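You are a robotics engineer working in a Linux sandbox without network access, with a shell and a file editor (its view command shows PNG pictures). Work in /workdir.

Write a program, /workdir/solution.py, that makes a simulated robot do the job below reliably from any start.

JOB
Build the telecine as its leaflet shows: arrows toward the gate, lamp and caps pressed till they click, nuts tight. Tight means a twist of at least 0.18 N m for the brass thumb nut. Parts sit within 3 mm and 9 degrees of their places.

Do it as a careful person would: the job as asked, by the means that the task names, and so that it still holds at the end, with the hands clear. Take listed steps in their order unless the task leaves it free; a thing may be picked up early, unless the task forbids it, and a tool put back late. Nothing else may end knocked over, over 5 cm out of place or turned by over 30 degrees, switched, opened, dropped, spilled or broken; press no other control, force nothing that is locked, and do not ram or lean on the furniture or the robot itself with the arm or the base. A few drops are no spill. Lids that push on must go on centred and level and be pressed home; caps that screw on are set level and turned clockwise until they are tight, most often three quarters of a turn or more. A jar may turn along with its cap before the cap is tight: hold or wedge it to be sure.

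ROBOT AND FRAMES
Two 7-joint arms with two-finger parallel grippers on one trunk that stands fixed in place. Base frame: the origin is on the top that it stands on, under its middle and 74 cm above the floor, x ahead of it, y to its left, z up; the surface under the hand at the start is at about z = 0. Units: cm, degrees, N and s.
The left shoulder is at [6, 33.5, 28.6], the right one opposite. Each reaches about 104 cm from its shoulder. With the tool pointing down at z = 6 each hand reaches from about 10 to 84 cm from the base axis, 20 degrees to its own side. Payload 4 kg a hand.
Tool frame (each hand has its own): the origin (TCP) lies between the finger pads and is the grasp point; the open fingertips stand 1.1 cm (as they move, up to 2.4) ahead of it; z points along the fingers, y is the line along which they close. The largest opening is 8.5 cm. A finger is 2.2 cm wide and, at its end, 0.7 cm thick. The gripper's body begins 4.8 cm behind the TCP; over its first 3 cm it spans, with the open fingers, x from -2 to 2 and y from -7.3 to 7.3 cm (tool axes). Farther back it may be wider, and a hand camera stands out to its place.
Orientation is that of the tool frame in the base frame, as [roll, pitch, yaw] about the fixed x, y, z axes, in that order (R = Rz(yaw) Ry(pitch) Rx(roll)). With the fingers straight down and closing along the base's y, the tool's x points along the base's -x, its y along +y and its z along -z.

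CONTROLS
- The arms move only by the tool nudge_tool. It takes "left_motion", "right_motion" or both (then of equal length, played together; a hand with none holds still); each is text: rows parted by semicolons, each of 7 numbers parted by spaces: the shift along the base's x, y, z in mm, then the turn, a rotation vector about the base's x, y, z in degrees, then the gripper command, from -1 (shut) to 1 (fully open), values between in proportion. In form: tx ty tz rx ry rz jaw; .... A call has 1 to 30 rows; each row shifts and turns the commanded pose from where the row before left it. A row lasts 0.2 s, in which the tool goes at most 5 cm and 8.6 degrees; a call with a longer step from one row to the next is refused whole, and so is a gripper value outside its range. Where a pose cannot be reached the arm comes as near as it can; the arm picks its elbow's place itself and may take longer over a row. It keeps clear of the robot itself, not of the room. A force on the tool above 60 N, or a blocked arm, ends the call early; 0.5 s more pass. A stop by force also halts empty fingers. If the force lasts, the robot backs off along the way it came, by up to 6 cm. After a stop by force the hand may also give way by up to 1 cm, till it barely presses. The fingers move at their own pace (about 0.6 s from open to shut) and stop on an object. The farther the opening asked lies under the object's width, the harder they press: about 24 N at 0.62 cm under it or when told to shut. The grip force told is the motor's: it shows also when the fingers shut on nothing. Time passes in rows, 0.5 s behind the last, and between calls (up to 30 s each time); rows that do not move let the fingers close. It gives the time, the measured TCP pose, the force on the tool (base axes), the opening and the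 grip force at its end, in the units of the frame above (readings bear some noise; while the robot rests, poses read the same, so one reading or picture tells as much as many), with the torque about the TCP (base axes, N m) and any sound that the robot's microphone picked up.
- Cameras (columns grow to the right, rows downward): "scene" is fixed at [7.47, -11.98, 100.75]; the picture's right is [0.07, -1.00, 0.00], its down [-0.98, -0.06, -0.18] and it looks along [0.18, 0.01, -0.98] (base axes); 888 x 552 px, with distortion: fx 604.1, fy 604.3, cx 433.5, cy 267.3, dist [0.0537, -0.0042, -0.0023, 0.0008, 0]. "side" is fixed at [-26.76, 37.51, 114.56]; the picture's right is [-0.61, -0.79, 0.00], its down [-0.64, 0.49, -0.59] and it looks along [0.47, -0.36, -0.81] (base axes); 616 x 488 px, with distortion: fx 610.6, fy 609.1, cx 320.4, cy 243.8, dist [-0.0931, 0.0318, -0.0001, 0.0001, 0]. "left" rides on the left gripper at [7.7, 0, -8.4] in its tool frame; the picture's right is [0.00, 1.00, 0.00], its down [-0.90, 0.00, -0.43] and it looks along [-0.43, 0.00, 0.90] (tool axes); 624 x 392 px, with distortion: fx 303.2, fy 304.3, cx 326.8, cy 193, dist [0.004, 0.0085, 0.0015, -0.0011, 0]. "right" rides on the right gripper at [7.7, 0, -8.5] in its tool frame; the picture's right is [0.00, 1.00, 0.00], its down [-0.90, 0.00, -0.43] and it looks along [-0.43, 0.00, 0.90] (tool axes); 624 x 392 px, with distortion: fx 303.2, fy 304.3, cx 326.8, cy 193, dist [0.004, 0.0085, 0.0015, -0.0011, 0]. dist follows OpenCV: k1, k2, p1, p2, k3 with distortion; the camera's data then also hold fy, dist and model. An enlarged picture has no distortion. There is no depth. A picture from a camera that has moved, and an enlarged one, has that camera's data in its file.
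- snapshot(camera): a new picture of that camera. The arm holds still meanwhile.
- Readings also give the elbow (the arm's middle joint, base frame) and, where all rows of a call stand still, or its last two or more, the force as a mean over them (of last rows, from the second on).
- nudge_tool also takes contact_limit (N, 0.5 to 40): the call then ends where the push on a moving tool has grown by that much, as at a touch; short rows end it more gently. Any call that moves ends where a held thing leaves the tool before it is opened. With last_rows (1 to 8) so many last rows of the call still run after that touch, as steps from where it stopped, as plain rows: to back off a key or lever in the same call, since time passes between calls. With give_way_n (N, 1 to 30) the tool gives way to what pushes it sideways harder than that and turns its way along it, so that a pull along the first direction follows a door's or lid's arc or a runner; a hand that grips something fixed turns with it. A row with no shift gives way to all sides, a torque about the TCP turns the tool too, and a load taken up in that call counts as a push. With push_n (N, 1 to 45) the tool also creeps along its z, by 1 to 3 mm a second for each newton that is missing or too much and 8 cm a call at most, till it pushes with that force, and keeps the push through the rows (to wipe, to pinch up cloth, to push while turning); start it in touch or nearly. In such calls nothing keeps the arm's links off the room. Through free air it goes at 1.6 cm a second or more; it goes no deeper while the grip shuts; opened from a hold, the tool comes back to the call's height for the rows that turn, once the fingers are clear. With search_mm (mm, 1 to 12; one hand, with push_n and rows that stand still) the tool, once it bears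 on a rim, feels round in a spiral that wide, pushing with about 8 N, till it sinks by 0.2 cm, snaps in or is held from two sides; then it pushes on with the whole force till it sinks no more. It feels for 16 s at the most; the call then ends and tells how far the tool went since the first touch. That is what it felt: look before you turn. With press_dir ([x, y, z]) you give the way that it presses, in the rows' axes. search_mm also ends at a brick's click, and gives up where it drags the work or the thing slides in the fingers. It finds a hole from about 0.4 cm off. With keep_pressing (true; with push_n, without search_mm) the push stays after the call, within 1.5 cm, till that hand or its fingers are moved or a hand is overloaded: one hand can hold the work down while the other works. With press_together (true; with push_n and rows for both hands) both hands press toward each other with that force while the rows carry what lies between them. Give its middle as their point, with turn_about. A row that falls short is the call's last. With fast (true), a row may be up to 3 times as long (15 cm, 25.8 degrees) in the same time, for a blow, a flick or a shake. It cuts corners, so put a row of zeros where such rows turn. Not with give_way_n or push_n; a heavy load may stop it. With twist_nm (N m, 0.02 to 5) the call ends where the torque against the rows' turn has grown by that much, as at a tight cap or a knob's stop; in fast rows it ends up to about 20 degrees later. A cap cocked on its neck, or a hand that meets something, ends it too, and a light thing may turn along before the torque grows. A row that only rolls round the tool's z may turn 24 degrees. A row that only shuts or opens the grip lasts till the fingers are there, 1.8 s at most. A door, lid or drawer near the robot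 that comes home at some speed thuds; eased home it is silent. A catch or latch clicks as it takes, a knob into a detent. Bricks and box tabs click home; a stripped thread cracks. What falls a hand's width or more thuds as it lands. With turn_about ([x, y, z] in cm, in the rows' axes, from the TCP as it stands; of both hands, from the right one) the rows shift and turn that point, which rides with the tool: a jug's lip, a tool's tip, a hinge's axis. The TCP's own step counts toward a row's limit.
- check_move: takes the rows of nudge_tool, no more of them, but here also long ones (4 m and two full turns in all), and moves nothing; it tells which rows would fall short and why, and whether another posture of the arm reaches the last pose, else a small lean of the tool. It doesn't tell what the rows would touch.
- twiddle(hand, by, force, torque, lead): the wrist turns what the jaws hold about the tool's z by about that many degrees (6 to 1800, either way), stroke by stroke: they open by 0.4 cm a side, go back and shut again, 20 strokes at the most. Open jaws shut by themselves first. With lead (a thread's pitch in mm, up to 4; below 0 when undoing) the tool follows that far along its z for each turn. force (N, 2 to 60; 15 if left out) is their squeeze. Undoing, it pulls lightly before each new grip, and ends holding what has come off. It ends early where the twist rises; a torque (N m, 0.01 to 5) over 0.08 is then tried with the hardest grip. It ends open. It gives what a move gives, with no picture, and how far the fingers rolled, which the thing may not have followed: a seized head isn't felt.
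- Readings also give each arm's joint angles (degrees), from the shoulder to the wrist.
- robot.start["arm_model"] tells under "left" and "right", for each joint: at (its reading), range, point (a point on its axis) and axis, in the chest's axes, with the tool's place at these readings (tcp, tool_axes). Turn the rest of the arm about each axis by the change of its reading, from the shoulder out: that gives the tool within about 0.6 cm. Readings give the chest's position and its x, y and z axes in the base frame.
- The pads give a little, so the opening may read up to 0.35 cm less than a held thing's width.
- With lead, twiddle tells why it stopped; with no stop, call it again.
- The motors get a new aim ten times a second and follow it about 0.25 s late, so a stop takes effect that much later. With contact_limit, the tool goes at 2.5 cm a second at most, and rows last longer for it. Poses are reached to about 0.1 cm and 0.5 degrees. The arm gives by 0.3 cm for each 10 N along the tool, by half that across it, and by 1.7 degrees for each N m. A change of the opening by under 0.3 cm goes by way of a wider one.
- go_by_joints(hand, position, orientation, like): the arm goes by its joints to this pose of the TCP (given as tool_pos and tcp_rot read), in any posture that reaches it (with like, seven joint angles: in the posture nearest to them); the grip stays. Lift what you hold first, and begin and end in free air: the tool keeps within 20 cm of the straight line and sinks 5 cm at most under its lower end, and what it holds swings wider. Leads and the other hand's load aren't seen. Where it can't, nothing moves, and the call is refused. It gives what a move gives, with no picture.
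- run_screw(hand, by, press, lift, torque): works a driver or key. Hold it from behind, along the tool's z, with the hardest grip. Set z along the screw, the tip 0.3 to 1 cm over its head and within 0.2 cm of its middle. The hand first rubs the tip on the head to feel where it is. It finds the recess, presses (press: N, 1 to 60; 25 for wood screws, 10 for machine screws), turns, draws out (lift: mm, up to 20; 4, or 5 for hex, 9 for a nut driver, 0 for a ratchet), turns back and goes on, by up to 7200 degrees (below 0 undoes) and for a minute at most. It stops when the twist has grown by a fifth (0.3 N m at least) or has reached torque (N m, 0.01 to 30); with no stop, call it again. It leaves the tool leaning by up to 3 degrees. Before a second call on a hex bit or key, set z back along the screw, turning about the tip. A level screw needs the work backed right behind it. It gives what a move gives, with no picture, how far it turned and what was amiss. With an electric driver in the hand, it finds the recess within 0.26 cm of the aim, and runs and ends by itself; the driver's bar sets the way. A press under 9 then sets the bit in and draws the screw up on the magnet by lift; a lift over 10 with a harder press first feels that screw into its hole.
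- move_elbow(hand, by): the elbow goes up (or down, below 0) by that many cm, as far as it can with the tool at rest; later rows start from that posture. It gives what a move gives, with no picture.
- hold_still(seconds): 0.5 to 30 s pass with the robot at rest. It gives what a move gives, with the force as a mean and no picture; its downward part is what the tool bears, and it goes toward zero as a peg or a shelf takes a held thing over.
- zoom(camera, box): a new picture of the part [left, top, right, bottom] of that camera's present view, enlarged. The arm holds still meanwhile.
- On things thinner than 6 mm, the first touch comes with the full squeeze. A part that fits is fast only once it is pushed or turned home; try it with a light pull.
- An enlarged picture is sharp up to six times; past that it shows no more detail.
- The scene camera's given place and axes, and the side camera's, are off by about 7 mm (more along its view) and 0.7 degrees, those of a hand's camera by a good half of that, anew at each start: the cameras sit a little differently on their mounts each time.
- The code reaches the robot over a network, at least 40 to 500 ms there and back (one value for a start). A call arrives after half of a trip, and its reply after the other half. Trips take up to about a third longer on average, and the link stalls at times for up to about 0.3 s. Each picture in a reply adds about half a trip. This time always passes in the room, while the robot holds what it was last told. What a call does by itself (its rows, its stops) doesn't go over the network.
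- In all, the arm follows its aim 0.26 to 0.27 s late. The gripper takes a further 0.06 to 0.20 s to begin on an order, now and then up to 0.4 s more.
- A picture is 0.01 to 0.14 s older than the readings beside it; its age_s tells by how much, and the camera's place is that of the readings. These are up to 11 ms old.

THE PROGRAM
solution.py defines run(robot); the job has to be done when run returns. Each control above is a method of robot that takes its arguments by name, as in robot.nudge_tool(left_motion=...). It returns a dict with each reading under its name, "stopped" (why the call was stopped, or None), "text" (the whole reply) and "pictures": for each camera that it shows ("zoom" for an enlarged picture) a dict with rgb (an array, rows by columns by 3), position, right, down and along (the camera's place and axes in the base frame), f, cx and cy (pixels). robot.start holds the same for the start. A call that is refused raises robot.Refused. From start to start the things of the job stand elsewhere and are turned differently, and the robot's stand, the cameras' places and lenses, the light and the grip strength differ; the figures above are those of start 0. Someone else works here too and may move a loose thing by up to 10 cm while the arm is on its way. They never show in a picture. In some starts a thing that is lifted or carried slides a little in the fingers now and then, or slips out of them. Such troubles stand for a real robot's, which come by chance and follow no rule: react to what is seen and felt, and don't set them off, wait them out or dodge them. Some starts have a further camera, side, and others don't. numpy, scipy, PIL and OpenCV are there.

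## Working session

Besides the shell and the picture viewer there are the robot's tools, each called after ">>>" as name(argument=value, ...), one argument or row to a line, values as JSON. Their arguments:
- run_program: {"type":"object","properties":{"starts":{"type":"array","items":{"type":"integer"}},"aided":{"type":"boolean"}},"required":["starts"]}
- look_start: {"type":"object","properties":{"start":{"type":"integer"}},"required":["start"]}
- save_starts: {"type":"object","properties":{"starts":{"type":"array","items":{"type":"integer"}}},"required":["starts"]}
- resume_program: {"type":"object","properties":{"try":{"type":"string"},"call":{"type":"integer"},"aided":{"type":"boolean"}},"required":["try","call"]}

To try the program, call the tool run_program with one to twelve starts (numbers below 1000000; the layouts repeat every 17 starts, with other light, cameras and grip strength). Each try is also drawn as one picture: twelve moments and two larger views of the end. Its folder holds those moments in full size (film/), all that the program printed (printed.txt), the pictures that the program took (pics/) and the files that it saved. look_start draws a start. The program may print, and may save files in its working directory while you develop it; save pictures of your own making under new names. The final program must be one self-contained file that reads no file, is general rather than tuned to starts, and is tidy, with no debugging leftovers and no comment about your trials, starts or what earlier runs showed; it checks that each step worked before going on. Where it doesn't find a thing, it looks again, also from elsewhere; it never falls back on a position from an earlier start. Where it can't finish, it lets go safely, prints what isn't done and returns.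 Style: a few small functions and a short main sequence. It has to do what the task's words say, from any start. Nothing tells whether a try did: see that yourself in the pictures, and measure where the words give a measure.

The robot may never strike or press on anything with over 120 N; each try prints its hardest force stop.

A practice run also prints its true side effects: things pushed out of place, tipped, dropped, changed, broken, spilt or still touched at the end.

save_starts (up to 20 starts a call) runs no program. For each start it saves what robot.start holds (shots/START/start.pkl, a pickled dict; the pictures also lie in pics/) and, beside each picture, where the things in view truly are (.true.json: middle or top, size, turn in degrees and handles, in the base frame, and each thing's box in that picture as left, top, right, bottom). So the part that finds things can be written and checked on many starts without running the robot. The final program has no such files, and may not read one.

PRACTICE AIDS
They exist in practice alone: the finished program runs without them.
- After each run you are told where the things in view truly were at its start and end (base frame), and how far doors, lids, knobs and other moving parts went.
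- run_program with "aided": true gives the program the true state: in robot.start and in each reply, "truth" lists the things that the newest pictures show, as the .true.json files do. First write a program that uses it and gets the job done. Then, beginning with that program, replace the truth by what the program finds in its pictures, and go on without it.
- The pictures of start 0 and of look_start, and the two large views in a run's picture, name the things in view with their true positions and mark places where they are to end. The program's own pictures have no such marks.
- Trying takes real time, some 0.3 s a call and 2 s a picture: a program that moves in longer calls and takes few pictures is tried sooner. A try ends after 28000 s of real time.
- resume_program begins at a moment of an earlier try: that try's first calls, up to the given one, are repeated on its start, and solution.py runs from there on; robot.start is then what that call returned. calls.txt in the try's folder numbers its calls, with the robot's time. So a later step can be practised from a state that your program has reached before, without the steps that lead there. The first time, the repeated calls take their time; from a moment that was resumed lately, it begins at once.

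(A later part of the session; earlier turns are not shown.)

View /workdir/runs/016_start112/film.png

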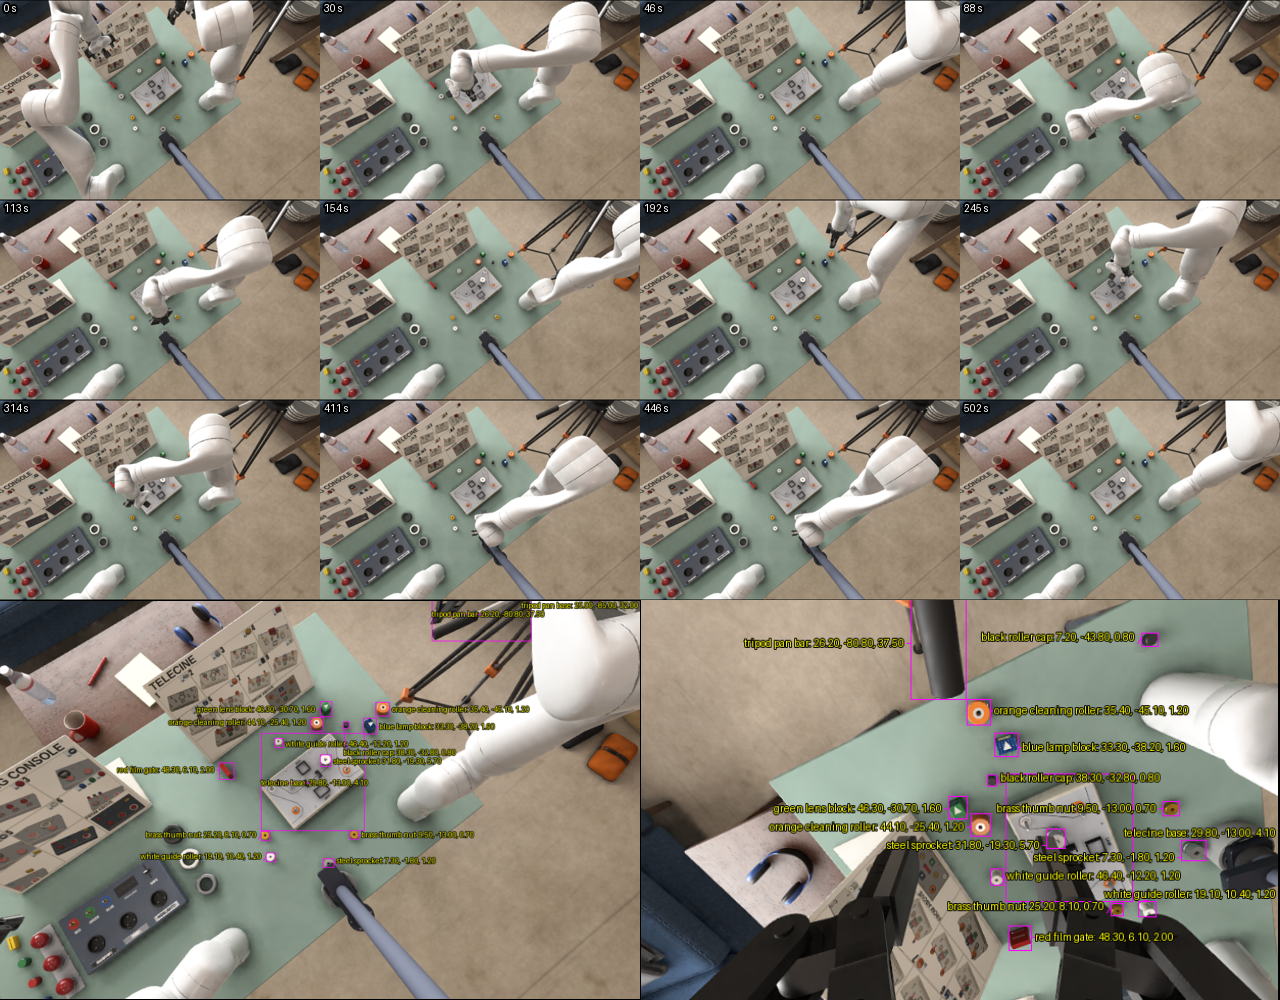

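```bash
cd /workdir && cat build.sh && wc -l src/*.py && cat src/e_plan.py
```

```text
#!/bin/sh
cd /workdir
if [ "$1" = final ]; then cat src/[a-y]_*.py > solution.py; else cat src/[a-z]_*.py > solution.py; fi
python3 -c "import solution" && wc -l solution.py
  211 src/a_models.py
  299 src/b_vision.py
  121 src/c_room.py
  177 src/d_hand.py
  209 src/e_plan.py
  376 src/f_work.py
   56 src/z_debug.py
 1449 total
# ---------------------------------------------------------------- planning

HOVER = 15.0        # height of the TCP between places
PLAY = 1.1          # how much wider than a part the fingers open
YAWS = range(0, 360, 15)
TILTS = (0, 10, -10, 20, -20, 30, -30, 40, -40, 50, -50, 60)


def above(pose):
    """Where the tool waits over a pose; a tilted one also draws back."""
    rise = max(HOVER - pose[Z, 3], 0)
    return shift(*-0.6 * rise * pose[:2, Z], rise) @ pose


def tilt_cost(pose):
    return 50 * (1 + pose[Z, Z]) + 20 * abs(pose[Z, X])


def lookout(hand, bearing):
    """A pose high over the table, at a bearing from the shoulder that counts outward."""
    return shift(*hand.shoulder[:2], 45) @ turn(Z, hand.side * bearing) @ shift(x=32) @ tool(90 * hand.side)


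def parked(hand):
    return lookout(hand, 25)


def grips(part, tilt):
    """Tool poses in the part's frame that grip it at that tilt, each with a way in which it can be set down.

    A part that is not upright can be set down with the tool tilted the other way, which turns it by a quarter.
    """
    kind, up = part.kind, part.pose[Z, :3]
    frames = [turn(Z, angle) for angle in kind.grips]
    for frame, roll in product(frames + [frames[0] @ turn(Y, angle) for angle in (90, -90)], range(0, 360, 90)):
        closing, rest = frame[:3, X], (frame @ turn(X, roll)).T
        if abs(closing @ up) > 0.5 or kind.uprightness(rest) < kind.uprightness(part.pose) - 0.8:
            continue
        sideways = unit(np.cross(up, closing))
        grip = placed((0, 0, 0), np.c_[sideways, closing, np.cross(sideways, closing)]) @ turn(Y, tilt)
        if (rest @ grip)[Z, Z] < -0.45:
            tip = 0.7 * grip[:3, Z]
            for way_up in (unit(up - closing * (closing @ up)), rest[Z, :3]):
                lowest = (kind.tip if way_up[Z] > 0.9 else 0.25) - kind.extent(way_up) / 2 + 1.3 * abs(closing @ up)
                tip += way_up * (lowest + 1.1 * abs(grip[:3, X] @ way_up) - tip @ way_up)
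            yield placed(tip, grip) @ shift(z=-fingertip(kind.extent(closing))), rest


class Planner:
    """Judges poses of one hand among the things on the table, while the other arm is at those joint angles."""

    def __init__(self, table, hand, other, joints, without=None):
        self.table, self.hand, self.solids, self.costs = table, hand, table.solids(without), {}
        self.robot = np.r_[TRUNK, other.column, other.body(joints, 8.5)]

    def gaps(self, joints, opening):
        """The distances of the arm from small things, from the robot itself and from large things.

        Unseen room high over the table around the arm's own column may be used where nothing else will do.
        """
        balls = self.hand.body(joints, opening)
        fore = balls[:-5]
        own = (norm(fore[:, :2] - self.hand.shoulder[:2], axis=1) < 40) & (fore[:, Z] - fore[:, 3] > 6)
        return (np.minimum(self.table.gaps(fore, self.solids), fore[:, Z] - 1.3 * fore[:, 3] + 0.5),
                np.r_[apart(balls, self.robot), apart(fore, self.hand.column)],
                self.table.headroom(fore).clip(np.where(own, -0.9, -np.inf)))

    def cost(self, pose, opening):
        """How awkward it is to come down to the pose from above; infinite where that can't be done."""
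        key = (opening, *(pose.round(2) + 0).flat)
        if key not in self.costs:
            postures = list(map(self.hand.posture, np.linspace(pose, above(pose), 4 if pose[Z, 3] < HOVER else 1)))
            if (any(joints is None for joints in postures) or np.ptp(postures, axis=0).max() > 70
                    or any(near(above(pose), bad, 2, 20) for bad in self.hand.refused)):
                self.costs[key] = np.inf
            else:
                outside = -self.table.room_at(moved(pose, [(0, 0, -WRIST)]))[0]
                stretch = norm(pose[:2, 3] - self.hand.shoulder[:2]) - 48
                self.costs[key] = (max(self.strain(joints, opening) for joints in postures)
                                   + np.clip(outside / 2, 0, 6) + max(stretch / 4, 0))
        return self.costs[key]

    def strain(self, joints, opening):
        small, robot, large = self.gaps(joints, opening)
        if small.min() < 0.1 or robot.min() < 0.4 or large.min() < -1:
            return np.inf
        return (0.4 * np.exp(-small / 0.6).sum() + 8 / (robot.min() - 0.39) + 8 / (large.min() + 1.4)
                + 2 * np.sum((joints / JOINT_LIMITS) ** 8) + abs(joints - self.hand.joints)[-1] / 150)

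    def approach(self, pose, width):
        """The cost of coming down around a part of that width, and the opening for it, narrow only if it must be."""
        cost = self.cost(pose, width + PLAY)
        return (cost, width + PLAY) if cost < np.inf else (self.cost(pose, width + 0.4) + 40, width + 0.5)

    def best(self, poses, opening):
        """The cost of the least awkward pose, with its index."""
        return min((self.cost(pose, opening), index) for index, pose in enumerate(poses))

    def routes(self, goal):
        """Lists of poses by which the arm can swing to the goal without touching anything."""
        hand = self.hand

        def least_gaps(joints):
            return [gaps.min() for gaps in self.gaps(joints, max(hand.width, 3))]

        ends = hand.joints, hand.posture(goal)
        halfway = placed((hand.pose + goal)[:3, 3] / 2, hand.frames(np.mean(ends, 0))[1])
        rise, sink = (placed((*pose[:2, 3], max(30, pose[Z, 3])), pose) for pose in (hand.pose, goal))
        over = [lookout(hand, hand.side * bearing_of(pose[:3, 3] - hand.shoulder)) for pose in (hand.pose, goal)]
        high = [[lookout(hand, bearing)] for bearing in (0, -30, 30)] + [over[:1], over[1:], over]
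        ways = [[], *([shift(z=z) @ halfway] for z in (0, 8, 16)), [rise], [sink], [rise, sink],
                *high, *([rise, *poses, sink] for poses in high)]
        for margins, stops in product([(2.5, 3, 2.5), (1.5, 2, 0), (1, 1, -5)], ways):
            needed = np.min([margins, *map(least_gaps, ends)], 0) - 0.5
            postures = [ends[0], *map(hand.posture, stops), ends[1]]
            if all(joints is not None for joints in postures) and all(
                    np.all(least_gaps(joints) >= needed)
                    for a, b in zip(postures, postures[1:]) for joints in np.linspace(a, b, 20)):
                yield [*stops, goal]


class Cell:
    """The robot at its table. One hand works at a time while the other is parked."""

    def __init__(self, robot):
        self.robot, self.table, self.scene = robot, Table(), Camera(robot, 'scene')
        self.hands = [Hand(robot, 'left'), Hand(robot, 'right')]
        self.working = self.hands[0]
        self.deck_views = []        # the hand, its pose and its picture for each view by which the deck was measured
        for picture in robot.start['pictures'].values():
            self.table.take_in(View(picture, np.eye(4)))

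    def other(self, hand):
        return self.hands[hand is self.hands[0]]

    def planner(self, hand, without=None):
        other = self.other(hand)
        return Planner(self.table, hand, other, other.posture(parked(other)), without)

    def change_cost(self, hand):
        return 2 * (hand is not self.working) + 2 * (not hand.calibrated) if hand.usable else np.inf

    def swing(self, hand, goal):
        other = self.other(hand)
        for route in islice(Planner(self.table, hand, other, other.joints).routes(goal), 4):
            try:
                for pose in route:
                    hand.swing(pose)
                return
            except self.robot.Refused:
                continue
        hand.refused.append(goal)
        raise Setback(f'the {hand.name} arm found no way')

    def park(self, hand):
        if not near(hand.pose, parked(hand), 1, 3):
            self.swing(hand, parked(hand))

    def travel(self, hand, goal):
        self.park(self.other(hand))
        self.working = hand
        self.swing(hand, goal)

    def reach(self, poses_at, opening, without=None):
        """The best hand and the best of the poses that poses_at(yaw, tilt) gives."""
        best = (np.inf, None, None)
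        for tilt, hand in product(TILTS, self.hands):
            extra = tilt_cost(tool(0, tilt)) + self.change_cost(hand)
            if extra < best[0]:
                poses = [poses_at(yaw, tilt) for yaw in YAWS]
                cost, index = self.planner(hand, without).best(poses, opening)
                best = min(best, (cost + extra, hand, poses[index]), key=itemgetter(0))
        if best[1] is None:
            raise Setback('no hand reaches the place')
        return best[1:]

    def carry(self, part, goals_for, care):
        """The cheapest way to take a part to one of goals_for(rest): cost, hand, grip and goal."""
        best, kind = (np.inf, None, None, None), part.kind
        planners = {hand: self.planner(hand, part) for hand in self.hands}
        for tilt, hand in product(TILTS, self.hands):
            extra = care * tilt_cost(tool(0, tilt)) + self.change_cost(hand)
            for grip, rest in grips(part, tilt) if extra < best[0] else ():
                pose, width = part.pose @ grip, kind.extent(grip[:3, Y])
                crosswise = 0 if kind.round else 3 * abs(grip[Y, Y])
                cost = extra + crosswise + 30 * abs(pose[Z, Y]) + 50 * (1 - kind.uprightness(rest))
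                if cost < best[0] and (cost := cost + planners[hand].approach(pose, width)[0]) < best[0]:
                    goals = goals_for(rest)
                    more, index = planners[hand].best([goal @ grip for goal in goals], width + 0.8)
                    best = min(best, (cost + more, hand, grip, goals[index]), key=itemgetter(0))
        return best

    def plan(self, part, seat):
        """Hand and grip for a part, and the pose to set it down in first where it can't go straight to its seat."""
        def to_seat(thing):
            return self.carry(thing, lambda _: self.table.seat_poses(part.kind, seat), 1)

        best = (np.inf,)
        if part.pose[Z, Z] > 0.999 and part.at[Z] < DECK[Z]:
            best = (*to_seat(part)[:3], None)
        for place in self.table.free_places(self.hands, part) if best[0] > 22 else ():
            cost, hand, grip, goal = self.carry(part, lambda rest: part.kind.resting(place, rest), 0.15)
            if cost < np.inf:
                standing = replace(part, pose=goal if goal[Z, Z] > 0.9 else part.kind.resting(place, TOP)[0])
                best = min(best, (0.5 * cost + to_seat(standing)[0], hand, grip, goal), key=itemgetter(0))
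        if best[0] == np.inf:
            raise Setback(f'no hand can take the {part.kind.name}')
        return best[1:]
```

```bash
cd /workdir && cat src/f_work.py
```

```text
# ---------------------------------------------------------------- looking

DECK_POINTS = np.array(list(product(np.arange(-13.5, 14, 0.5), np.arange(-8, 8.5, 0.5), [DECK[Z] + 1.2])))


def look_around(cell):
    """Snapshots of the table from the scene camera and from ever new places of the hands, with their cameras."""
    yield cell.scene, cell.scene.snapshot()
    for bearing, hand in product((25, -15, 55, -50, 85), [cell.working, cell.other(cell.working)]):
        try:
            cell.travel(hand, lookout(hand, bearing))
        except Setback:
            continue
        for camera in (hand, cell.scene):
            yield camera, camera.snapshot()


def find_deck(cell):
    for camera, view in look_around(cell):
        for guess in spot_decks(view):
            deck, _, share = fit_deck([camera.zoom(view, guess[:3, 3], 17)], guess, camera_freedom=(0, 0, 1, 0, 0, 0))
            if share > 0.35:
                cell.table.deck = deck
                cell.table.take_in(view)
                return
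    raise Setback('the base of the telecine is not to be seen')


def lose_deck(cell):
    cell.deck_views = []
    raise Setback('the deck is not where it was')


def calibrate(cell, hand):
    """Finds how the hand's camera truly sits, and where the deck truly is, from views of the deck; gives these."""
    table, planner, stands, views = cell.table, cell.planner(hand), [], []
    toward = bearing_of(table.deck[:3, 3] - hand.shoulder)
    for along, yaw in ((-7, -90), (7, -45), (-7, 0), (7, 45), (0, 90)):
        poses = [shift(*moved(table.deck, (along, 0, 20))) @ tool(toward + yaw + more, tilt)
                 for tilt in (0, 30, -30) for more in (0, 20, -20)]
        stands += islice((pose for pose in poses if planner.cost(pose, 8.5) < np.inf), 1)
    if len(stands) < 3:
        hand.usable = False
        raise Setback(f'the {hand.name} hand cannot look at the deck')
    for pose in stands:
        cell.travel(hand, pose)
        views.append(hand.snapshot())
    fits = [fit_deck([view], table.deck, reach) for view in views[:2] for reach in (1.5, 3)]
    fits += [fit_deck([view], guess) for view in views for guess in spot_decks(view)[:1]]
    deck, fix, share = fit_deck(views, max(fits, key=itemgetter(2))[0], 1.6, camera_freedom=(0.5,) * 6)
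    if share < 0.3:
        lose_deck(cell)
    table.deck, hand.fix, hand.calibrated = deck, hand.fix @ fix, True
    for view in views:
        view.pose = view.pose @ fix
    return [(hand, pose, view) for pose, view in zip(stands, views)]


def calibrate_scene(cell):
    """Corrects the scene camera by the deck, and maps the table anew with it."""
    scene, table = cell.scene, cell.table
    view = scene.zoom(scene.snapshot(), table.deck[:3, 3], 18)
    for guess in spot_decks(view)[:1]:
        if near(guess, table.deck, 5, 5) and not scene.calibrated:
            rough = inv(view.pose) @ table.deck @ inv(guess) @ view.pose
            view.pose = view.pose @ rough
            scene.fix = rough @ fit_deck([view], table.deck, freedom=FIXED, camera_freedom=(0.7,) * 6)[1]
            scene.calibrated = True
    table.forget()
    table.take_in(scene.snapshot())


def survey(cell):
    """Finds the deck, calibrates the cameras on it and maps the table."""
    for hand in sorted(cell.hands, key=lambda hand: -hand.side * hand.pose[Y, 3]):
        cell.park(hand)
    find_deck(cell)
    hand = max(cell.hands, key=lambda hand: (hand.usable, -abs(norm(cell.table.deck[:2, 3] - hand.shoulder[:2]) - 40)))
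    views = calibrate(cell, hand)
    cell.park(hand)
    calibrate_scene(cell)
    cell.deck_views = views


def follow_deck(cell, view):
    """Measures the deck anew in a hand's picture."""
    deck, _, share = fit_deck([view], cell.table.deck, 0.6)
    if share < 0.15:
        lose_deck(cell)
    cell.table.deck = deck


def hover(cell, hand, pose):
    """Brings a hand over a pose and makes sure that it can come down to it."""
    if not hand.calibrated:
        calibrate(cell, hand)
    cell.travel(hand, above(pose))
    if not hand.can_reach(pose):
        hand.refused.append(above(pose))
        raise Setback(f'the {hand.name} hand does not reach down there')


def places_on_table(cell, kind, views, tried):
    """Where the views, one after the other, show things that may be a part of that kind, the likeliest first."""
    def doubt(thing):
        return 3 * (abs(thing.width - 0.2 - min(kind.size[:2])) + abs(np.log(thing.shade / kind.shade))) * (not thing.kind)

    for _, view in views:
        cell.table.take_in(view)
        while likely := [thing for thing in cell.table.things if thing.colour == kind.colour
                         and thing.kind in (None, kind) and (doubt(thing) < 7 or kind.colour != 'plain')
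                         and all(norm(thing.at - place) > 2.5 for place in tried)]:
            tried.append(min(likely, key=doubt).at)
            yield tried[-1]


def places_on_deck(cell):
    """The places on the deck that look most unlike at the beginning, the seated parts aside."""
    table, points, differences = cell.table, moved(cell.table.deck, DECK_POINTS), []
    for hand, pose, before in cell.deck_views:
        cell.travel(hand, pose)
        differences.append(difference(before, hand.snapshot(), points))
    change = np.ma.median(np.ma.array(differences), 0).filled(0).clip(0, 0.6)
    change *= table.gaps(np.c_[points, 0 * change], table.solids()) > 0.3
    blur = np.exp(-cdist(points, points, 'sqeuclidean'))
    for _ in range(4):
        place = points[np.argmax(blur @ change)]
        change[norm(points - place, axis=1) < 3] = 0
        yield place


def close_look(cell, kind, place, heading, spread):
    """Fits a part of that kind to a picture from over the place, with the camera toward about that heading."""
    table = cell.table
    try:
        hand, pose = cell.reach(lambda yaw, tilt: above(shift(*place) @ tool(heading + spread * yaw / 360, tilt)), 5)
    except Setback:
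        return None
    hover(cell, hand, pose)
    hand.open(5)
    view = hand.snapshot()
    table.remove(kind.colour, place)
    table.take_in(view)
    place = min((thing.at for thing in table.things if thing.colour == kind.colour and norm(thing.at - place) < 3),
                key=lambda at: norm(at - place), default=place)
    if sampled(view.colours[0], view.pixels(place + np.insert(ring(1), Z, 0, 1))).all():
        return None
    fit = recognise(hand.zoom(view, place, 4.6 if kind in table.dropped else 3.8), kind, place, table.dropped)
    return None if fit and any(near(fit.pose, table.seat_pose(seat), 1.2) for _, seat in table.seated) else fit


def inspect(cell, kind, place):
    """The part of that kind that lies at the place, or None; one that may have fallen gets up to three looks."""
    fits = [close_look(cell, kind, place, 0, 360)]
    heading = bearing_of(cell.working.pose[:3, X])
    for aside in (60, -120):
        if kind in cell.table.dropped and not any(fit and fit.share > CLEAR for fit in fits):
            fits.append(close_look(cell, kind, place, heading + aside, 60))
    return cell.table.add(kind, best_of(filter(None, fits)).pose) if any(fits) else None


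def find_part(cell, kind, places):
    """The first part of that kind that lies at one of the places, or None."""
    return next(filter(None, (inspect(cell, kind, place) for place in places)), None)


def measure(hand, kind, poses, reach, freedom=STANDING):
    """Fits a part that should be at about one of those poses under the hand."""
    return fit_part(hand.zoom(hand.snapshot(), poses[0][:3, 3], 3.4), kind, poses, reach, freedom)


def check_grip(hand):
    """Measures how far the part has slid down between the fingers."""
    held = hand.held_pose()
    fit = measure(hand, hand.part.kind, [shift(z=-slide) @ held for slide in (0, 0.3, 0.6, 0.9)], 0, SLIDING)
    if fit.share < FAINT:
        raise Setback(f'the {hand.part.kind.name} has shifted in the fingers')
    if fit.pose[Z, 3] < held[Z, 3] - 0.12:
        hand.grip = inv(fit.pose) @ hand.pose


# ---------------------------------------------------------------- handling

def pick_up(cell, hand, part, grip):
    kind, width = part.kind, part.kind.extent(grip[:3, Y])
    _, opening = cell.planner(hand, part).approach(part.pose @ grip, width)
    hover(cell, hand, part.pose @ grip)
    hand.open(opening)
    fit = measure(hand, kind, [part.pose], 1)
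    if fit.share < FAINT or not near(fit.pose, part.pose, 0.6, 20):
        raise Setback(f'the {kind.name} is not where it was')
    pose = fit.pose @ grip
    if hand.move(pose, contact_limit=6) and not near(hand.pose, pose, 0.6, 5):
        hand.refused.append(above(pose))
        raise Setback(f'the fingers met something on their way to the {kind.name}')
    hand.open(0)
    if abs(hand.width - width) > 0.45 or part.at[Z] > DECK[Z] and hand.move(shift(z=1) @ hand.pose, contact_limit=10):
        hand.open(opening)
        raise Setback(f'the fingers missed the {kind.name}')
    held = inv(hand.pose) @ fit.pose
    held[Y, 3] = 0
    hand.part, hand.grip = part, inv(held)
    cell.table.things.remove(part)
    hand.move(above(hand.aim))


def lift(hand):
    hand.move(shift(z=np.clip(HOVER - hand.pose[Z, 3], 0, 4 if hand.part else 2.5)) @ hand.pose)
    hand.move(above(hand.aim))


def let_go(hand):
    hand.part = None
    hand.open(hand.width + 0.8)
    lift(hand)


def bring(cell, hand, goals):
    """Carries the held part over the handiest of those poses; gives its index."""
    cost, index = cell.planner(hand).best([goal @ hand.grip for goal in goals], round(hand.width + 0.8, 1))
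    if cost == np.inf:
        raise Setback(f'the {hand.name} hand cannot set the {hand.part.kind.name} down as it holds it')
    hover(cell, hand, goals[index] @ hand.grip)
    return index


def put_down(cell, hand, goals):
    kind, goal = hand.part.kind, goals[bring(cell, hand, goals)]
    hand.move(shift(z=0.6) @ goal @ hand.grip, contact_limit=4)
    hand.push(3, 1.2)
    let_go(hand)
    cell.table.add(kind, goal)


def push_in(hand, seat):
    """Pushes the held part down into its seat, feeling for the way if it sticks; tells whether it got there."""
    proud = {'screw': 0.85, 'click': 0.45}.get(hand.part.kind.fastening, 0.3)

    def to_go():
        return hand.held_pose()[Z, 3] - seat[Z]

    hand.clicked = False
    hand.push(7, to_go())
    if to_go() > proud:
        hand.push(8, 0, search_mm=3)
        hand.push(7, to_go())
    if to_go() > proud:
        hand.wiggle(7)
    return to_go() < proud


def insert(cell, hand, seat):
    """Sets the held part on its post or in its socket, lets go of it and checks that it sits there."""
    table, kind = cell.table, hand.part.kind
    index = bring(cell, hand, table.seat_poses(kind, seat))
    follow_deck(cell, hand.snapshot())
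    goal = table.seat_poses(kind, seat)[index]
    for height in (1.2, 0.5):
        check_grip(hand)
        if hand.move(shift(z=kind.depth + height) @ goal @ hand.grip, contact_limit=5):
            raise Setback(f'the {kind.name} met something on its way to its seat')
    hand.settle(shift(z=kind.depth + 0.2) @ goal @ hand.grip)
    if not push_in(hand, seat):
        raise Setback(f'the {kind.name} does not go home')
    proud = max(hand.held_pose()[Z, 3] - seat[Z], 0) if kind.fastening else 0
    let_go(hand)
    if measure(hand, kind, [shift(z=proud) @ goal], 0).share < 0.5:
        hand.lost = kind
        raise Setback(f'the {kind.name} does not sit in its seat')


def deliver(cell, kind, seat):
    """Fetches a part to its seat, setting it down on the way where it has to be turned or gripped anew."""
    for _ in range(6):
        part = find_part(cell, kind, chain(places_on_table(cell, kind, look_around(cell), []), places_on_deck(cell)))
        if part is None:
            raise Setback(f'no {kind.name} is to be seen')
        if any(near(part.pose, pose, 0.45, 9) for pose in cell.table.seat_poses(kind, seat)):
            return cell.table.things.remove(part)
        hand, grip, stopover = cell.plan(part, seat)
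        pick_up(cell, hand, part, grip)
        if stopover is None:
            return insert(cell, hand, seat)
        put_down(cell, hand, [stopover])
    raise Setback(f'found no good grip on the {kind.name}')


def press_home(cell, kind, seat):
    """Presses on a seated part with the shut fingertips till it has clicked."""
    clicked = cell.working.clicked
    top = cell.table.seat_pose(seat)[:3, 3] + (0, 0, kind.size[Z] / 2 + 0.8)
    hand, pose = cell.reach(lambda yaw, tilt: shift(*top) @ tool(yaw, tilt) @ shift(np.sign(tilt), 0, -fingertip(0)), 0)
    hover(cell, hand, pose)
    hand.open(0)
    hand.clicked = clicked
    hand.move(pose, contact_limit=5)
    for newtons in (15, 35):
        hand.push(newtons, 1)
        if hand.clicked:
            break
    hand.move(above(hand.pose))
    hand.open(5)
    if not hand.clicked:
        raise Setback(f'the {kind.name} has not clicked')


def tighten(cell, kind, seat):
    """Turns a nut down its thread till the twist is well over what is asked."""
    width = kind.size[X]
    for height, torque in ((0.5, 0.25), (0.25, 0.25), (0.1, 0.25), (0.05, 0.25), (0.05, 0.21)):
        tip = cell.table.seat_pose(seat)[:3, 3] + (0, 0, height + kind.tip - kind.size[Z] / 2)
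        hand, pose = cell.reach(lambda yaw, _: shift(*tip) @ tool(yaw) @ shift(z=-fingertip(width)), width + PLAY, seat)
        hover(cell, hand, pose)
        hand.open(width + PLAY)
        if hand.move(shift(z=0.3) @ pose, contact_limit=5):
            raise Setback(f'the fingers met something on their way to the {kind.name}')
        hand.settle(pose)
        tight = hand.twiddle(1440, torque)
        hand.move(above(hand.pose))
        if tight:
            return
    raise Setback(f'the {kind.name} does not get tight')


# ---------------------------------------------------------------- the job

def get_ready(cell):
    """Clears up after a setback: lifts the hand, puts down what it holds and looks for what has been lost."""
    table, hand = cell.table, cell.working
    if hand.pose[Z, 3] < HOVER - 1 or hand.lost:
        lift(hand)
    if not cell.deck_views:
        survey(cell)
    if hand.part:
        kind, held = hand.part.kind, hand.held_pose()
        rest = max([TOP, BOTTOM, *kind.fallen()], key=lambda rest: rest[Z, :3] @ held[Z, :3])
        put_down(cell, hand, [goal for place in table.free_places(cell.hands) for goal in kind.resting(place, rest)])
    if hand.lost:
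        kind, hand.lost = hand.lost, None
        table.dropped.add(kind)
        hand.open(8.5)
        views = chain([(hand, hand.snapshot())], islice(look_around(cell), 3))
        known = [thing.at for thing in table.things if thing.colour == kind.colour]
        find_part(cell, kind, chain(places_on_table(cell, kind, views, known), places_on_deck(cell)))


def install(cell, kind, seat):
    """Gets one part seated and fastened."""
    if (kind, seat) not in cell.table.seated:
        deliver(cell, kind, seat)
        cell.table.seated.append((kind, seat))
    if kind.fastening == 'screw':
        tighten(cell, kind, seat)
    if kind.fastening == 'click':
        press_home(cell, kind, seat)


def persist(cell, step, tries):
    """Does a step, and tries it again after a setback; tells whether it has worked."""
    for _ in range(tries):
        try:
            get_ready(cell)
            step()
            return True
        except (Setback, cell.robot.Refused) as setback:
            print(f'Setback: {setback}.')
    return False


def run(robot):
    cell = Cell(robot)
    to_do = [(kind, seat) for kind in LEAFLET for seat in kind.seats]
    while to_do and persist(cell, lambda: install(cell, *to_do[0]), 10):
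        to_do.pop(0)
    persist(cell, lambda: cell.park(cell.working), 3)
    print(f'Not fitted: {", ".join(kind.name for kind, _ in to_do)}.' if to_do else 'The telecine is built.')
```

```bash
cd /workdir && cat src/a_models.py src/c_room.py
```

```text
"""Builds the telecine: finds its base and parts in pictures and seats the parts in the leaflet's order.

Lengths are in cm and angles in degrees; a pose is a 4 x 4 matrix in the robot's base frame.
"""
import re
from dataclasses import dataclass, replace
from functools import cache, cached_property
from itertools import chain, islice, product
from operator import itemgetter
from typing import NamedTuple

import cv2
import numpy as np
from numpy.linalg import inv, norm
from scipy import ndimage
from scipy.optimize import least_squares
from scipy.spatial.distance import cdist
from scipy.spatial.transform import Rotation


class Setback(Exception):
    """A step did not work out."""


# ---------------------------------------------------------------- poses

X, Y, Z = range(3)
UP = np.eye(3)[Z]


def unit(vectors):
    return vectors / (norm(vectors, axis=-1, keepdims=True) + 1e-9)


def shift(x=0.0, y=0.0, z=0.0):
    pose = np.eye(4)
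    pose[:3, 3] = x, y, z
    return pose


def turn(axis, degrees):
    return nudged(np.eye(4), np.eye(6)[3 + axis] * degrees)


def placed(position, rotation):
    pose = shift(*position)
    pose[:3, :3] = rotation[:3, :3]
    return pose


def nudged(pose, change):
    """The pose shifted by change[:3] and turned about its origin by the rotation vector change[3:]."""
    return placed(pose[:3, 3] + change[:3], cv2.Rodrigues(np.radians(change[3:]))[0] @ pose[:3, :3])


def change_between(start, end):
    """What nudged() needs to make the one pose into the other."""
    rotation = Rotation.from_matrix(end[:3, :3] @ start[:3, :3].T)
    return np.r_[end[:3, 3] - start[:3, 3], rotation.as_rotvec(degrees=True)]


def near(one, other, cm, degrees=360):
    change = change_between(one, other)
    return norm(change[:3]) < cm and norm(change[3:]) < degrees


def moved(pose, points):
    return np.asarray(points) @ pose[:3, :3].T + pose[:3, 3]


def bearing_of(vector):
    return np.degrees(np.arctan2(vector[Y], vector[X]))


# ---------------------------------------------------------------- the telecine

def ring(radius):
    angles = np.radians(np.arange(0, 360, 10))
    return radius * np.c_[np.cos(angles), np.sin(angles)]


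def rectangle(length, width):
    return np.array([(1, -1), (1, 1), (-1, 1), (-1, -1)]) * [length / 2, width / 2]


def edge(start, end, one_face, other_face, spacing=0.2, sharp=True):
    """Samples of a straight edge: rows of point, direction, the normals of its two faces, sharpness."""
    span = end - start
    count = max(1, round(norm(span) / spacing))
    return [np.r_[start + span * (i + 0.5) / count, unit(span), one_face, other_face, sharp]
            for i in range(count)]


def body(*levels):
    """The edges of an upright body, given as cross-sections with their heights from the bottom up."""
    rims = [np.c_[corners, np.full(len(corners), z)] for corners, z in levels]
    outward = unit(np.cross(np.roll(rims[0], -1, 0) - rims[0], UP))
    rows = []
    for rim, facing in zip(rims, [-1] + [0] * (len(rims) - 2) + [1]):
        for a, b, side in zip(rim, np.roll(rim, -1, 0), outward):
            rows += edge(a, b, facing * UP if facing else side, side)
    for low, high in zip(rims[::2], rims[1::2]):
        for a, b, side, before in zip(low, high, outward, np.roll(outward, 1, 0)):
            rows += edge(a, b, before, side, sharp=len(low) == 4)
    return rows


def turned(*profile):
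    """The edges of a round body, given as the radii and heights at both ends of each stretch of its wall."""
    return body(*((ring(radius), z) for radius, z in profile))


def block(length, width, bottom, top):
    """The edges of a block, which look a little smaller for being rounded."""
    face = rectangle(length - 0.07, width - 0.07)
    return body((face, bottom + 0.03), (face, top - 0.03))


def mark(shapes, distance, *sides, spacing=0.07):
    """The edges of shapes on those sides of a part, at that distance from its middle."""
    rows = []
    for corners, side in product(shapes, sides):
        points = moved(side, np.c_[corners, np.full(len(corners), distance)])
        for a, b in zip(points, np.roll(points, -1, 0)):
            rows += edge(a, b, side[:3, Z], side[:3, Z], spacing)
    return rows


@dataclass(eq=False)
class Kind:
    """A kind of part. Its frame has the origin in its middle, z up and its arrow along y."""
    name: str
    colour: str
    size: tuple
    edges: list
    seats: list             # x, y, z and yaw of the seated part in the frame of the deck
    depth: float            # from the top of its post or socket down to its seat
    tip: float              # height of the fingertips over its foot
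    shade: float = 0.6      # its usual brightness
    symmetry: int = 15      # the least turn after which it fits again
    grips: range = range(0, 360, 15)    # the directions in which the fingers may close on it
    round: bool = True
    reversible: bool = False
    fastening: str = ''

    def __post_init__(self):
        self.edges = np.array(self.edges)

    def extent(self, direction):
        """Its size along a direction of its own frame."""
        across = norm(direction[:2]) * self.size[X] if self.round else abs(direction[:2]) @ self.size[:2]
        return across + abs(direction[Z]) * self.size[Z]

    def uprightness(self, pose):
        return abs(pose[Z, Z]) if self.reversible else pose[Z, Z]

    def resting(self, place, rest, floor=0.0, yaws=range(0, 360, 15)):
        """Its poses when it rests at that place with that side up."""
        return [placed((*place[:2], floor + self.extent(rest[Z, :3]) / 2), turn(Z, yaw) @ rest) for yaw in yaws]

    def guesses(self, place, rest, floor):
        """The resting poses that look different."""
        period = self.symmetry if abs(rest[Z, Z]) > 0.9 else 180 if self.reversible else 360
        return self.resting(place, rest, floor, range(0, period, 10))

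    def fallen(self):
        """The ways it can rest other than upright."""
        sides = self.grips[:1 if self.round else self.symmetry // 90]
        return [turn(X, 90) @ turn(Z, -side) for side in sides] + [BOTTOM] * (not self.reversible)


TOP, BOTTOM = np.eye(4), turn(X, 180)
RIGHT, FRONT, LEFT = (turn(Z, yaw) @ turn(X, 90) for yaw in (90, 180, 270))
ARROW = mark([[(0, 1.07), (-0.69, -0.4), (0.69, -0.4)]], 1.6, TOP)
FINS = mark([rectangle(3.33, 2.35), rectangle(2.32, 2.35), rectangle(1.96, 2.35)], 1.6, TOP, spacing=0.2)
RAILS = [rectangle(3.2, 0.2) + (0, 0.29), rectangle(1.1, 0.8) - (0, 0.5), rectangle(3.2, 0.2) - (0, 1.3)]
SQUARE = dict(grips=range(0, 360, 90), round=False)
LEAFLET = [
    Kind('steel sprocket', 'plain', (3.0, 3.0, 2.4),
         turned((1.5, -1.2), (1.5, -0.57), (1.5, 0.57), (1.5, 1.2)) + mark([rectangle(0.88, 0.88)], 1.2, TOP, BOTTOM),
         [(-6.3, -1.8, 5.7, 0), (6.3, -1.8, 5.7, 0)], depth=3.6, tip=0.4, shade=0.7, symmetry=90,
         grips=range(15, 360, 30), reversible=True),
    Kind('brass thumb nut', 'brass', (2.5, 2.5, 1.4),
         turned((1.24, -0.3), (1.19, 0.67)) + mark([ring(0.34)], 0.7, TOP, BOTTOM) + mark([ring(0.8)], 0.7, BOTTOM),
         [(-6.3, -1.8, 7.6, 0), (6.3, -1.8, 7.6, 0)], depth=1.2, tip=0.35, fastening='screw'),
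    Kind('red film gate', 'red', (1.4, 4.6, 4.0), block(1.35, 4.6, -2, 2) + mark(RAILS, 0.67, RIGHT, LEFT, spacing=0.2),
         [(0, 0, 6.2, 90)], depth=1.6, tip=1.9, symmetry=180, **SQUARE),
    Kind('green lens block', 'green', (2.6, 2.6, 3.2),
         block(2.6, 2.6, -1.6, 1.6) + ARROW + mark([ring(0.88) + (0, 0.2)], 1.3, FRONT),
         [(0, -4.4, 5.8, 0)], depth=0.8, tip=1.2, symmetry=360, **SQUARE),
    Kind('blue lamp block', 'blue', (3.4, 2.4, 3.2),
         block(3.4, 2.4, -1.6, 1) + ARROW + FINS + mark([rectangle(2.22, 1.32)], 1.2, FRONT),
         [(0, 4.4, 5.8, 180)], depth=0.8, tip=1.2, symmetry=360, fastening='click', **SQUARE),
    Kind('orange cleaning roller', 'orange', (3.8, 3.8, 2.4),
         turned((1.85, -1.15), (1.85, 1.15)) + mark([ring(0.9), ring(0.44)], 1.2, TOP, BOTTOM),
         [(-9.7, 4.2, 5.7, 0), (9.7, 4.2, 5.7, 0)], depth=3.25, tip=0.5, reversible=True),
    Kind('black roller cap', 'plain', (1.7, 1.7, 1.6), turned((0.85, -0.8), (0.82, 0.74)) + mark([ring(0.29)], 0.8, BOTTOM),
         [(-9.7, 4.2, 7.8, 0), (9.7, 4.2, 7.8, 0)], depth=0.75, tip=0.4, shade=0.23, fastening='click'),
    Kind('white guide roller', 'plain', (2.4, 2.4, 2.4),
         turned((1.2, -1.2), (1.2, -0.8), (1.2, 0.8), (1.2, 1.2)) + mark([ring(0.34)], 1.2, TOP, BOTTOM),
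         [(-11.2, -5.4, 5.7, 0), (11.2, -5.4, 5.7, 0)], depth=2.8, tip=0.25, shade=0.95, reversible=True),
]

DECK = (27.0, 16.5, 4.2)
HALF_PATH = np.array([(6.3, 0), (7.6, -0.6), (9.5, -5.8), (11, -6.8), (12.4, -6), (12.2, -4), (8, 2.8),
                      (7.7, 5), (9, 6.4), (13.1, 6.6)])
PATH_CORNERS = np.c_[np.r_[HALF_PATH[::-1] * [-1, 1], HALF_PATH], np.full(20, DECK[Z])]
FILM_PATH = np.concatenate([edge(a, b, UP, UP)[1:-1] for a, b in zip(PATH_CORNERS, PATH_CORNERS[1:])])
ORANGE_DISC = (9.7, 4.2)    # printed on the deck on both sides of its middle


# ---------------------------------------------------------------- what is on the table

CELL = 0.5
GRID = np.stack(np.meshgrid(np.arange(-40, 100, CELL), np.arange(-130, 130, CELL), [0]), -1)[:, :, 0]


class Table:
    """What the pictures have shown so far: the deck, the loose things and where the table is bare."""

    def __init__(self):
        self.deck = None
        self.seated = []        # the kinds and seats of the parts that are on the deck
        self.dropped = set()    # the kinds of which a part may have fallen over
        self.forget()

    def forget(self):
        self.things = []
        self.bare = np.zeros(GRID.shape[:2], bool)
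        self.room = np.full(GRID.shape[:2], -50.0)      # distance from anything large or unseen

    def deck_mask(self, view):
        mask = np.zeros(view.rgb.shape[:2], np.uint8)
        if self.deck is not None:
            corners = [(*corner, z) for grown, z in ((0.6, 0), (0.6, DECK[Z]), (-2.5, 8))
                       for corner in rectangle(DECK[X] + grown, DECK[Y] + grown)]
            between = np.concatenate([np.linspace(a, b, 8) for a, b in product(corners, corners)])
            cv2.fillConvexPoly(mask, cv2.convexHull(np.int32(view.pixels(moved(self.deck, between)).round())), 1)
        return mask > 0

    def take_in(self, view):
        """Adds what a picture shows and drops the things in whose place it shows bare table."""
        table, masks, value = view.colours
        deck = self.deck_mask(view)
        seen = [thing for colour, mask in masks.items() for thing in patches(view, colour, mask & ~deck, table | deck, value, 1.4)
                if thing.bare > 0.65]
        seen = [thing for thing in seen if thing.colour != 'plain' or not any(
            norm(thing.at - other.at) < other.length / 2 for other in seen if other.colour != 'plain')]
        wide_open = ndimage.binary_erosion(table, iterations=2)
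        for thing in list(self.things):
            again = [new for new in seen if new.colour == thing.colour and norm(new.at[:2] - thing.at[:2]) < 2.2]
            if sampled(wide_open, view.pixels(thing.at[None])) or (again and not thing.kind):
                self.things.remove(thing)
            elif again:
                seen.remove(again[0])
        self.things += seen
        points = GRID.reshape(-1, 3)
        pixels = view.pixels(points)
        shown = view.shows(pixels) & (view.scale(points) > 3)
        self.bare |= (shown & sampled(ndimage.binary_dilation(wide_open) | deck, pixels)).reshape(self.bare.shape)
        large = ndimage.distance_transform_edt(~self.bare, CELL) > 4
        self.room = ndimage.distance_transform_edt(~large, CELL) - ndimage.distance_transform_edt(large, CELL) - 4

    def remove(self, colour, place):
        self.things = [thing for thing in self.things if thing.colour != colour or norm(thing.at - place) > 2]

    def add(self, kind, pose):
        """Notes a part whose pose is known, in place of what was seen there."""
        self.remove(kind.colour, pose[:3, 3])
        self.things.append(Thing(kind.colour, pose, *sorted(kind.size[:2]), kind=kind))
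        return self.things[-1]

    def room_at(self, points):
        return sampled(self.room, (points - GRID[0, 0])[..., :2] / CELL)

    def seat_pose(self, seat):
        return self.deck @ shift(*seat[:3]) @ turn(Z, seat[3])

    def seat_poses(self, kind, seat):
        """All the poses in which a part of that kind fits the seat."""
        return [self.seat_pose(seat) @ turn(Z, yaw) for yaw in range(0, 360, kind.symmetry)]

    def free_places(self, hands, without=None):
        """A few places with bare table around them, near the deck and handy for an arm."""
        points = GRID[::3, ::3].reshape(-1, 3)
        room = np.minimum(self.room_at(points) - 3, self.gaps(np.c_[points, 0 * points[:, Z]], self.solids(without)))
        reach = abs(cdist(points[:, :2], [hand.shoulder[:2] for hand in hands]) - 45)
        merit = (np.minimum(room, 8) - 0.1 * norm(points - self.deck[:3, 3], axis=1)
                 - (reach.min(1) - 16).clip(0) - (reach.max(1) - 18).clip(0, 2))
        for _ in range(4):
            place = points[merit.argmax()]
            merit[(norm(points - place, axis=1) < 12) | (room < 4)] = -np.inf
            yield place

    def solids(self, without=None):
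        """All that stands on the table but one thing or seat, as boxes with rounded corners."""
        def solid(pose, size, rounded):
            half = np.divide(size, 2)
            top = pose[Z, 3] + abs(pose[Z, :3]) @ half
            if abs(pose[Z, Z]) < 0.9:
                return [*pose[:2, 3], 1, 0, 0, 0, norm(np.sort(half)[1:]), top]
            return [*pose[:2, 3], *pose[:2, X], *half[:2] * (not rounded), half[X] * rounded, top]

        boxes = [solid(thing.pose, thing.kind.size, thing.kind.round) if thing.kind else
                 solid(thing.pose, (thing.length, thing.length, min(thing.length, 5)), True)
                 for thing in self.things if thing is not without]
        if self.deck is not None:
            boxes.append(solid(self.deck @ shift(z=DECK[Z] / 2), DECK, False))
            for kind in LEAFLET:
                for seat in kind.seats:
                    pose = self.seat_pose(seat)
                    mouth = pose @ shift(z=kind.depth - kind.size[Z] / 2)
                    if (kind, seat) in self.seated and seat is not without:
                        boxes.append(solid(pose, kind.size, kind.round))
                    elif kind.reversible:
                        boxes.append(solid(mouth, (0.8, 0.8, 0), True))
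                    if not kind.round:
                        boxes.append(solid(mouth, (kind.size[X] + 0.8, kind.size[Y] + 0.8, 0), False))
        return np.reshape(boxes, (-1, 8))

    def gaps(self, balls, solids):
        """How far each ball is from the solids."""
        x, y, cos, sin, half_x, half_y, radius, top = solids.T
        dx, dy = balls[:, :1] - x, balls[:, 1:2] - y
        beside = np.hypot((abs(dx * cos + dy * sin) - half_x).clip(0), (abs(dy * cos - dx * sin) - half_y).clip(0))
        return np.hypot((beside - radius).clip(0), (balls[:, 2:3] - top).clip(0)).min(1, initial=50) - balls[:, 3]

    def headroom(self, balls):
        """How far each ball is from large or unseen things, which are taken to rise steeply."""
        return np.maximum(self.room_at(balls[:, :3]) + (balls[:, Z] - 3).clip(0) / 4, balls[:, Z] - 38) - balls[:, 3]
```

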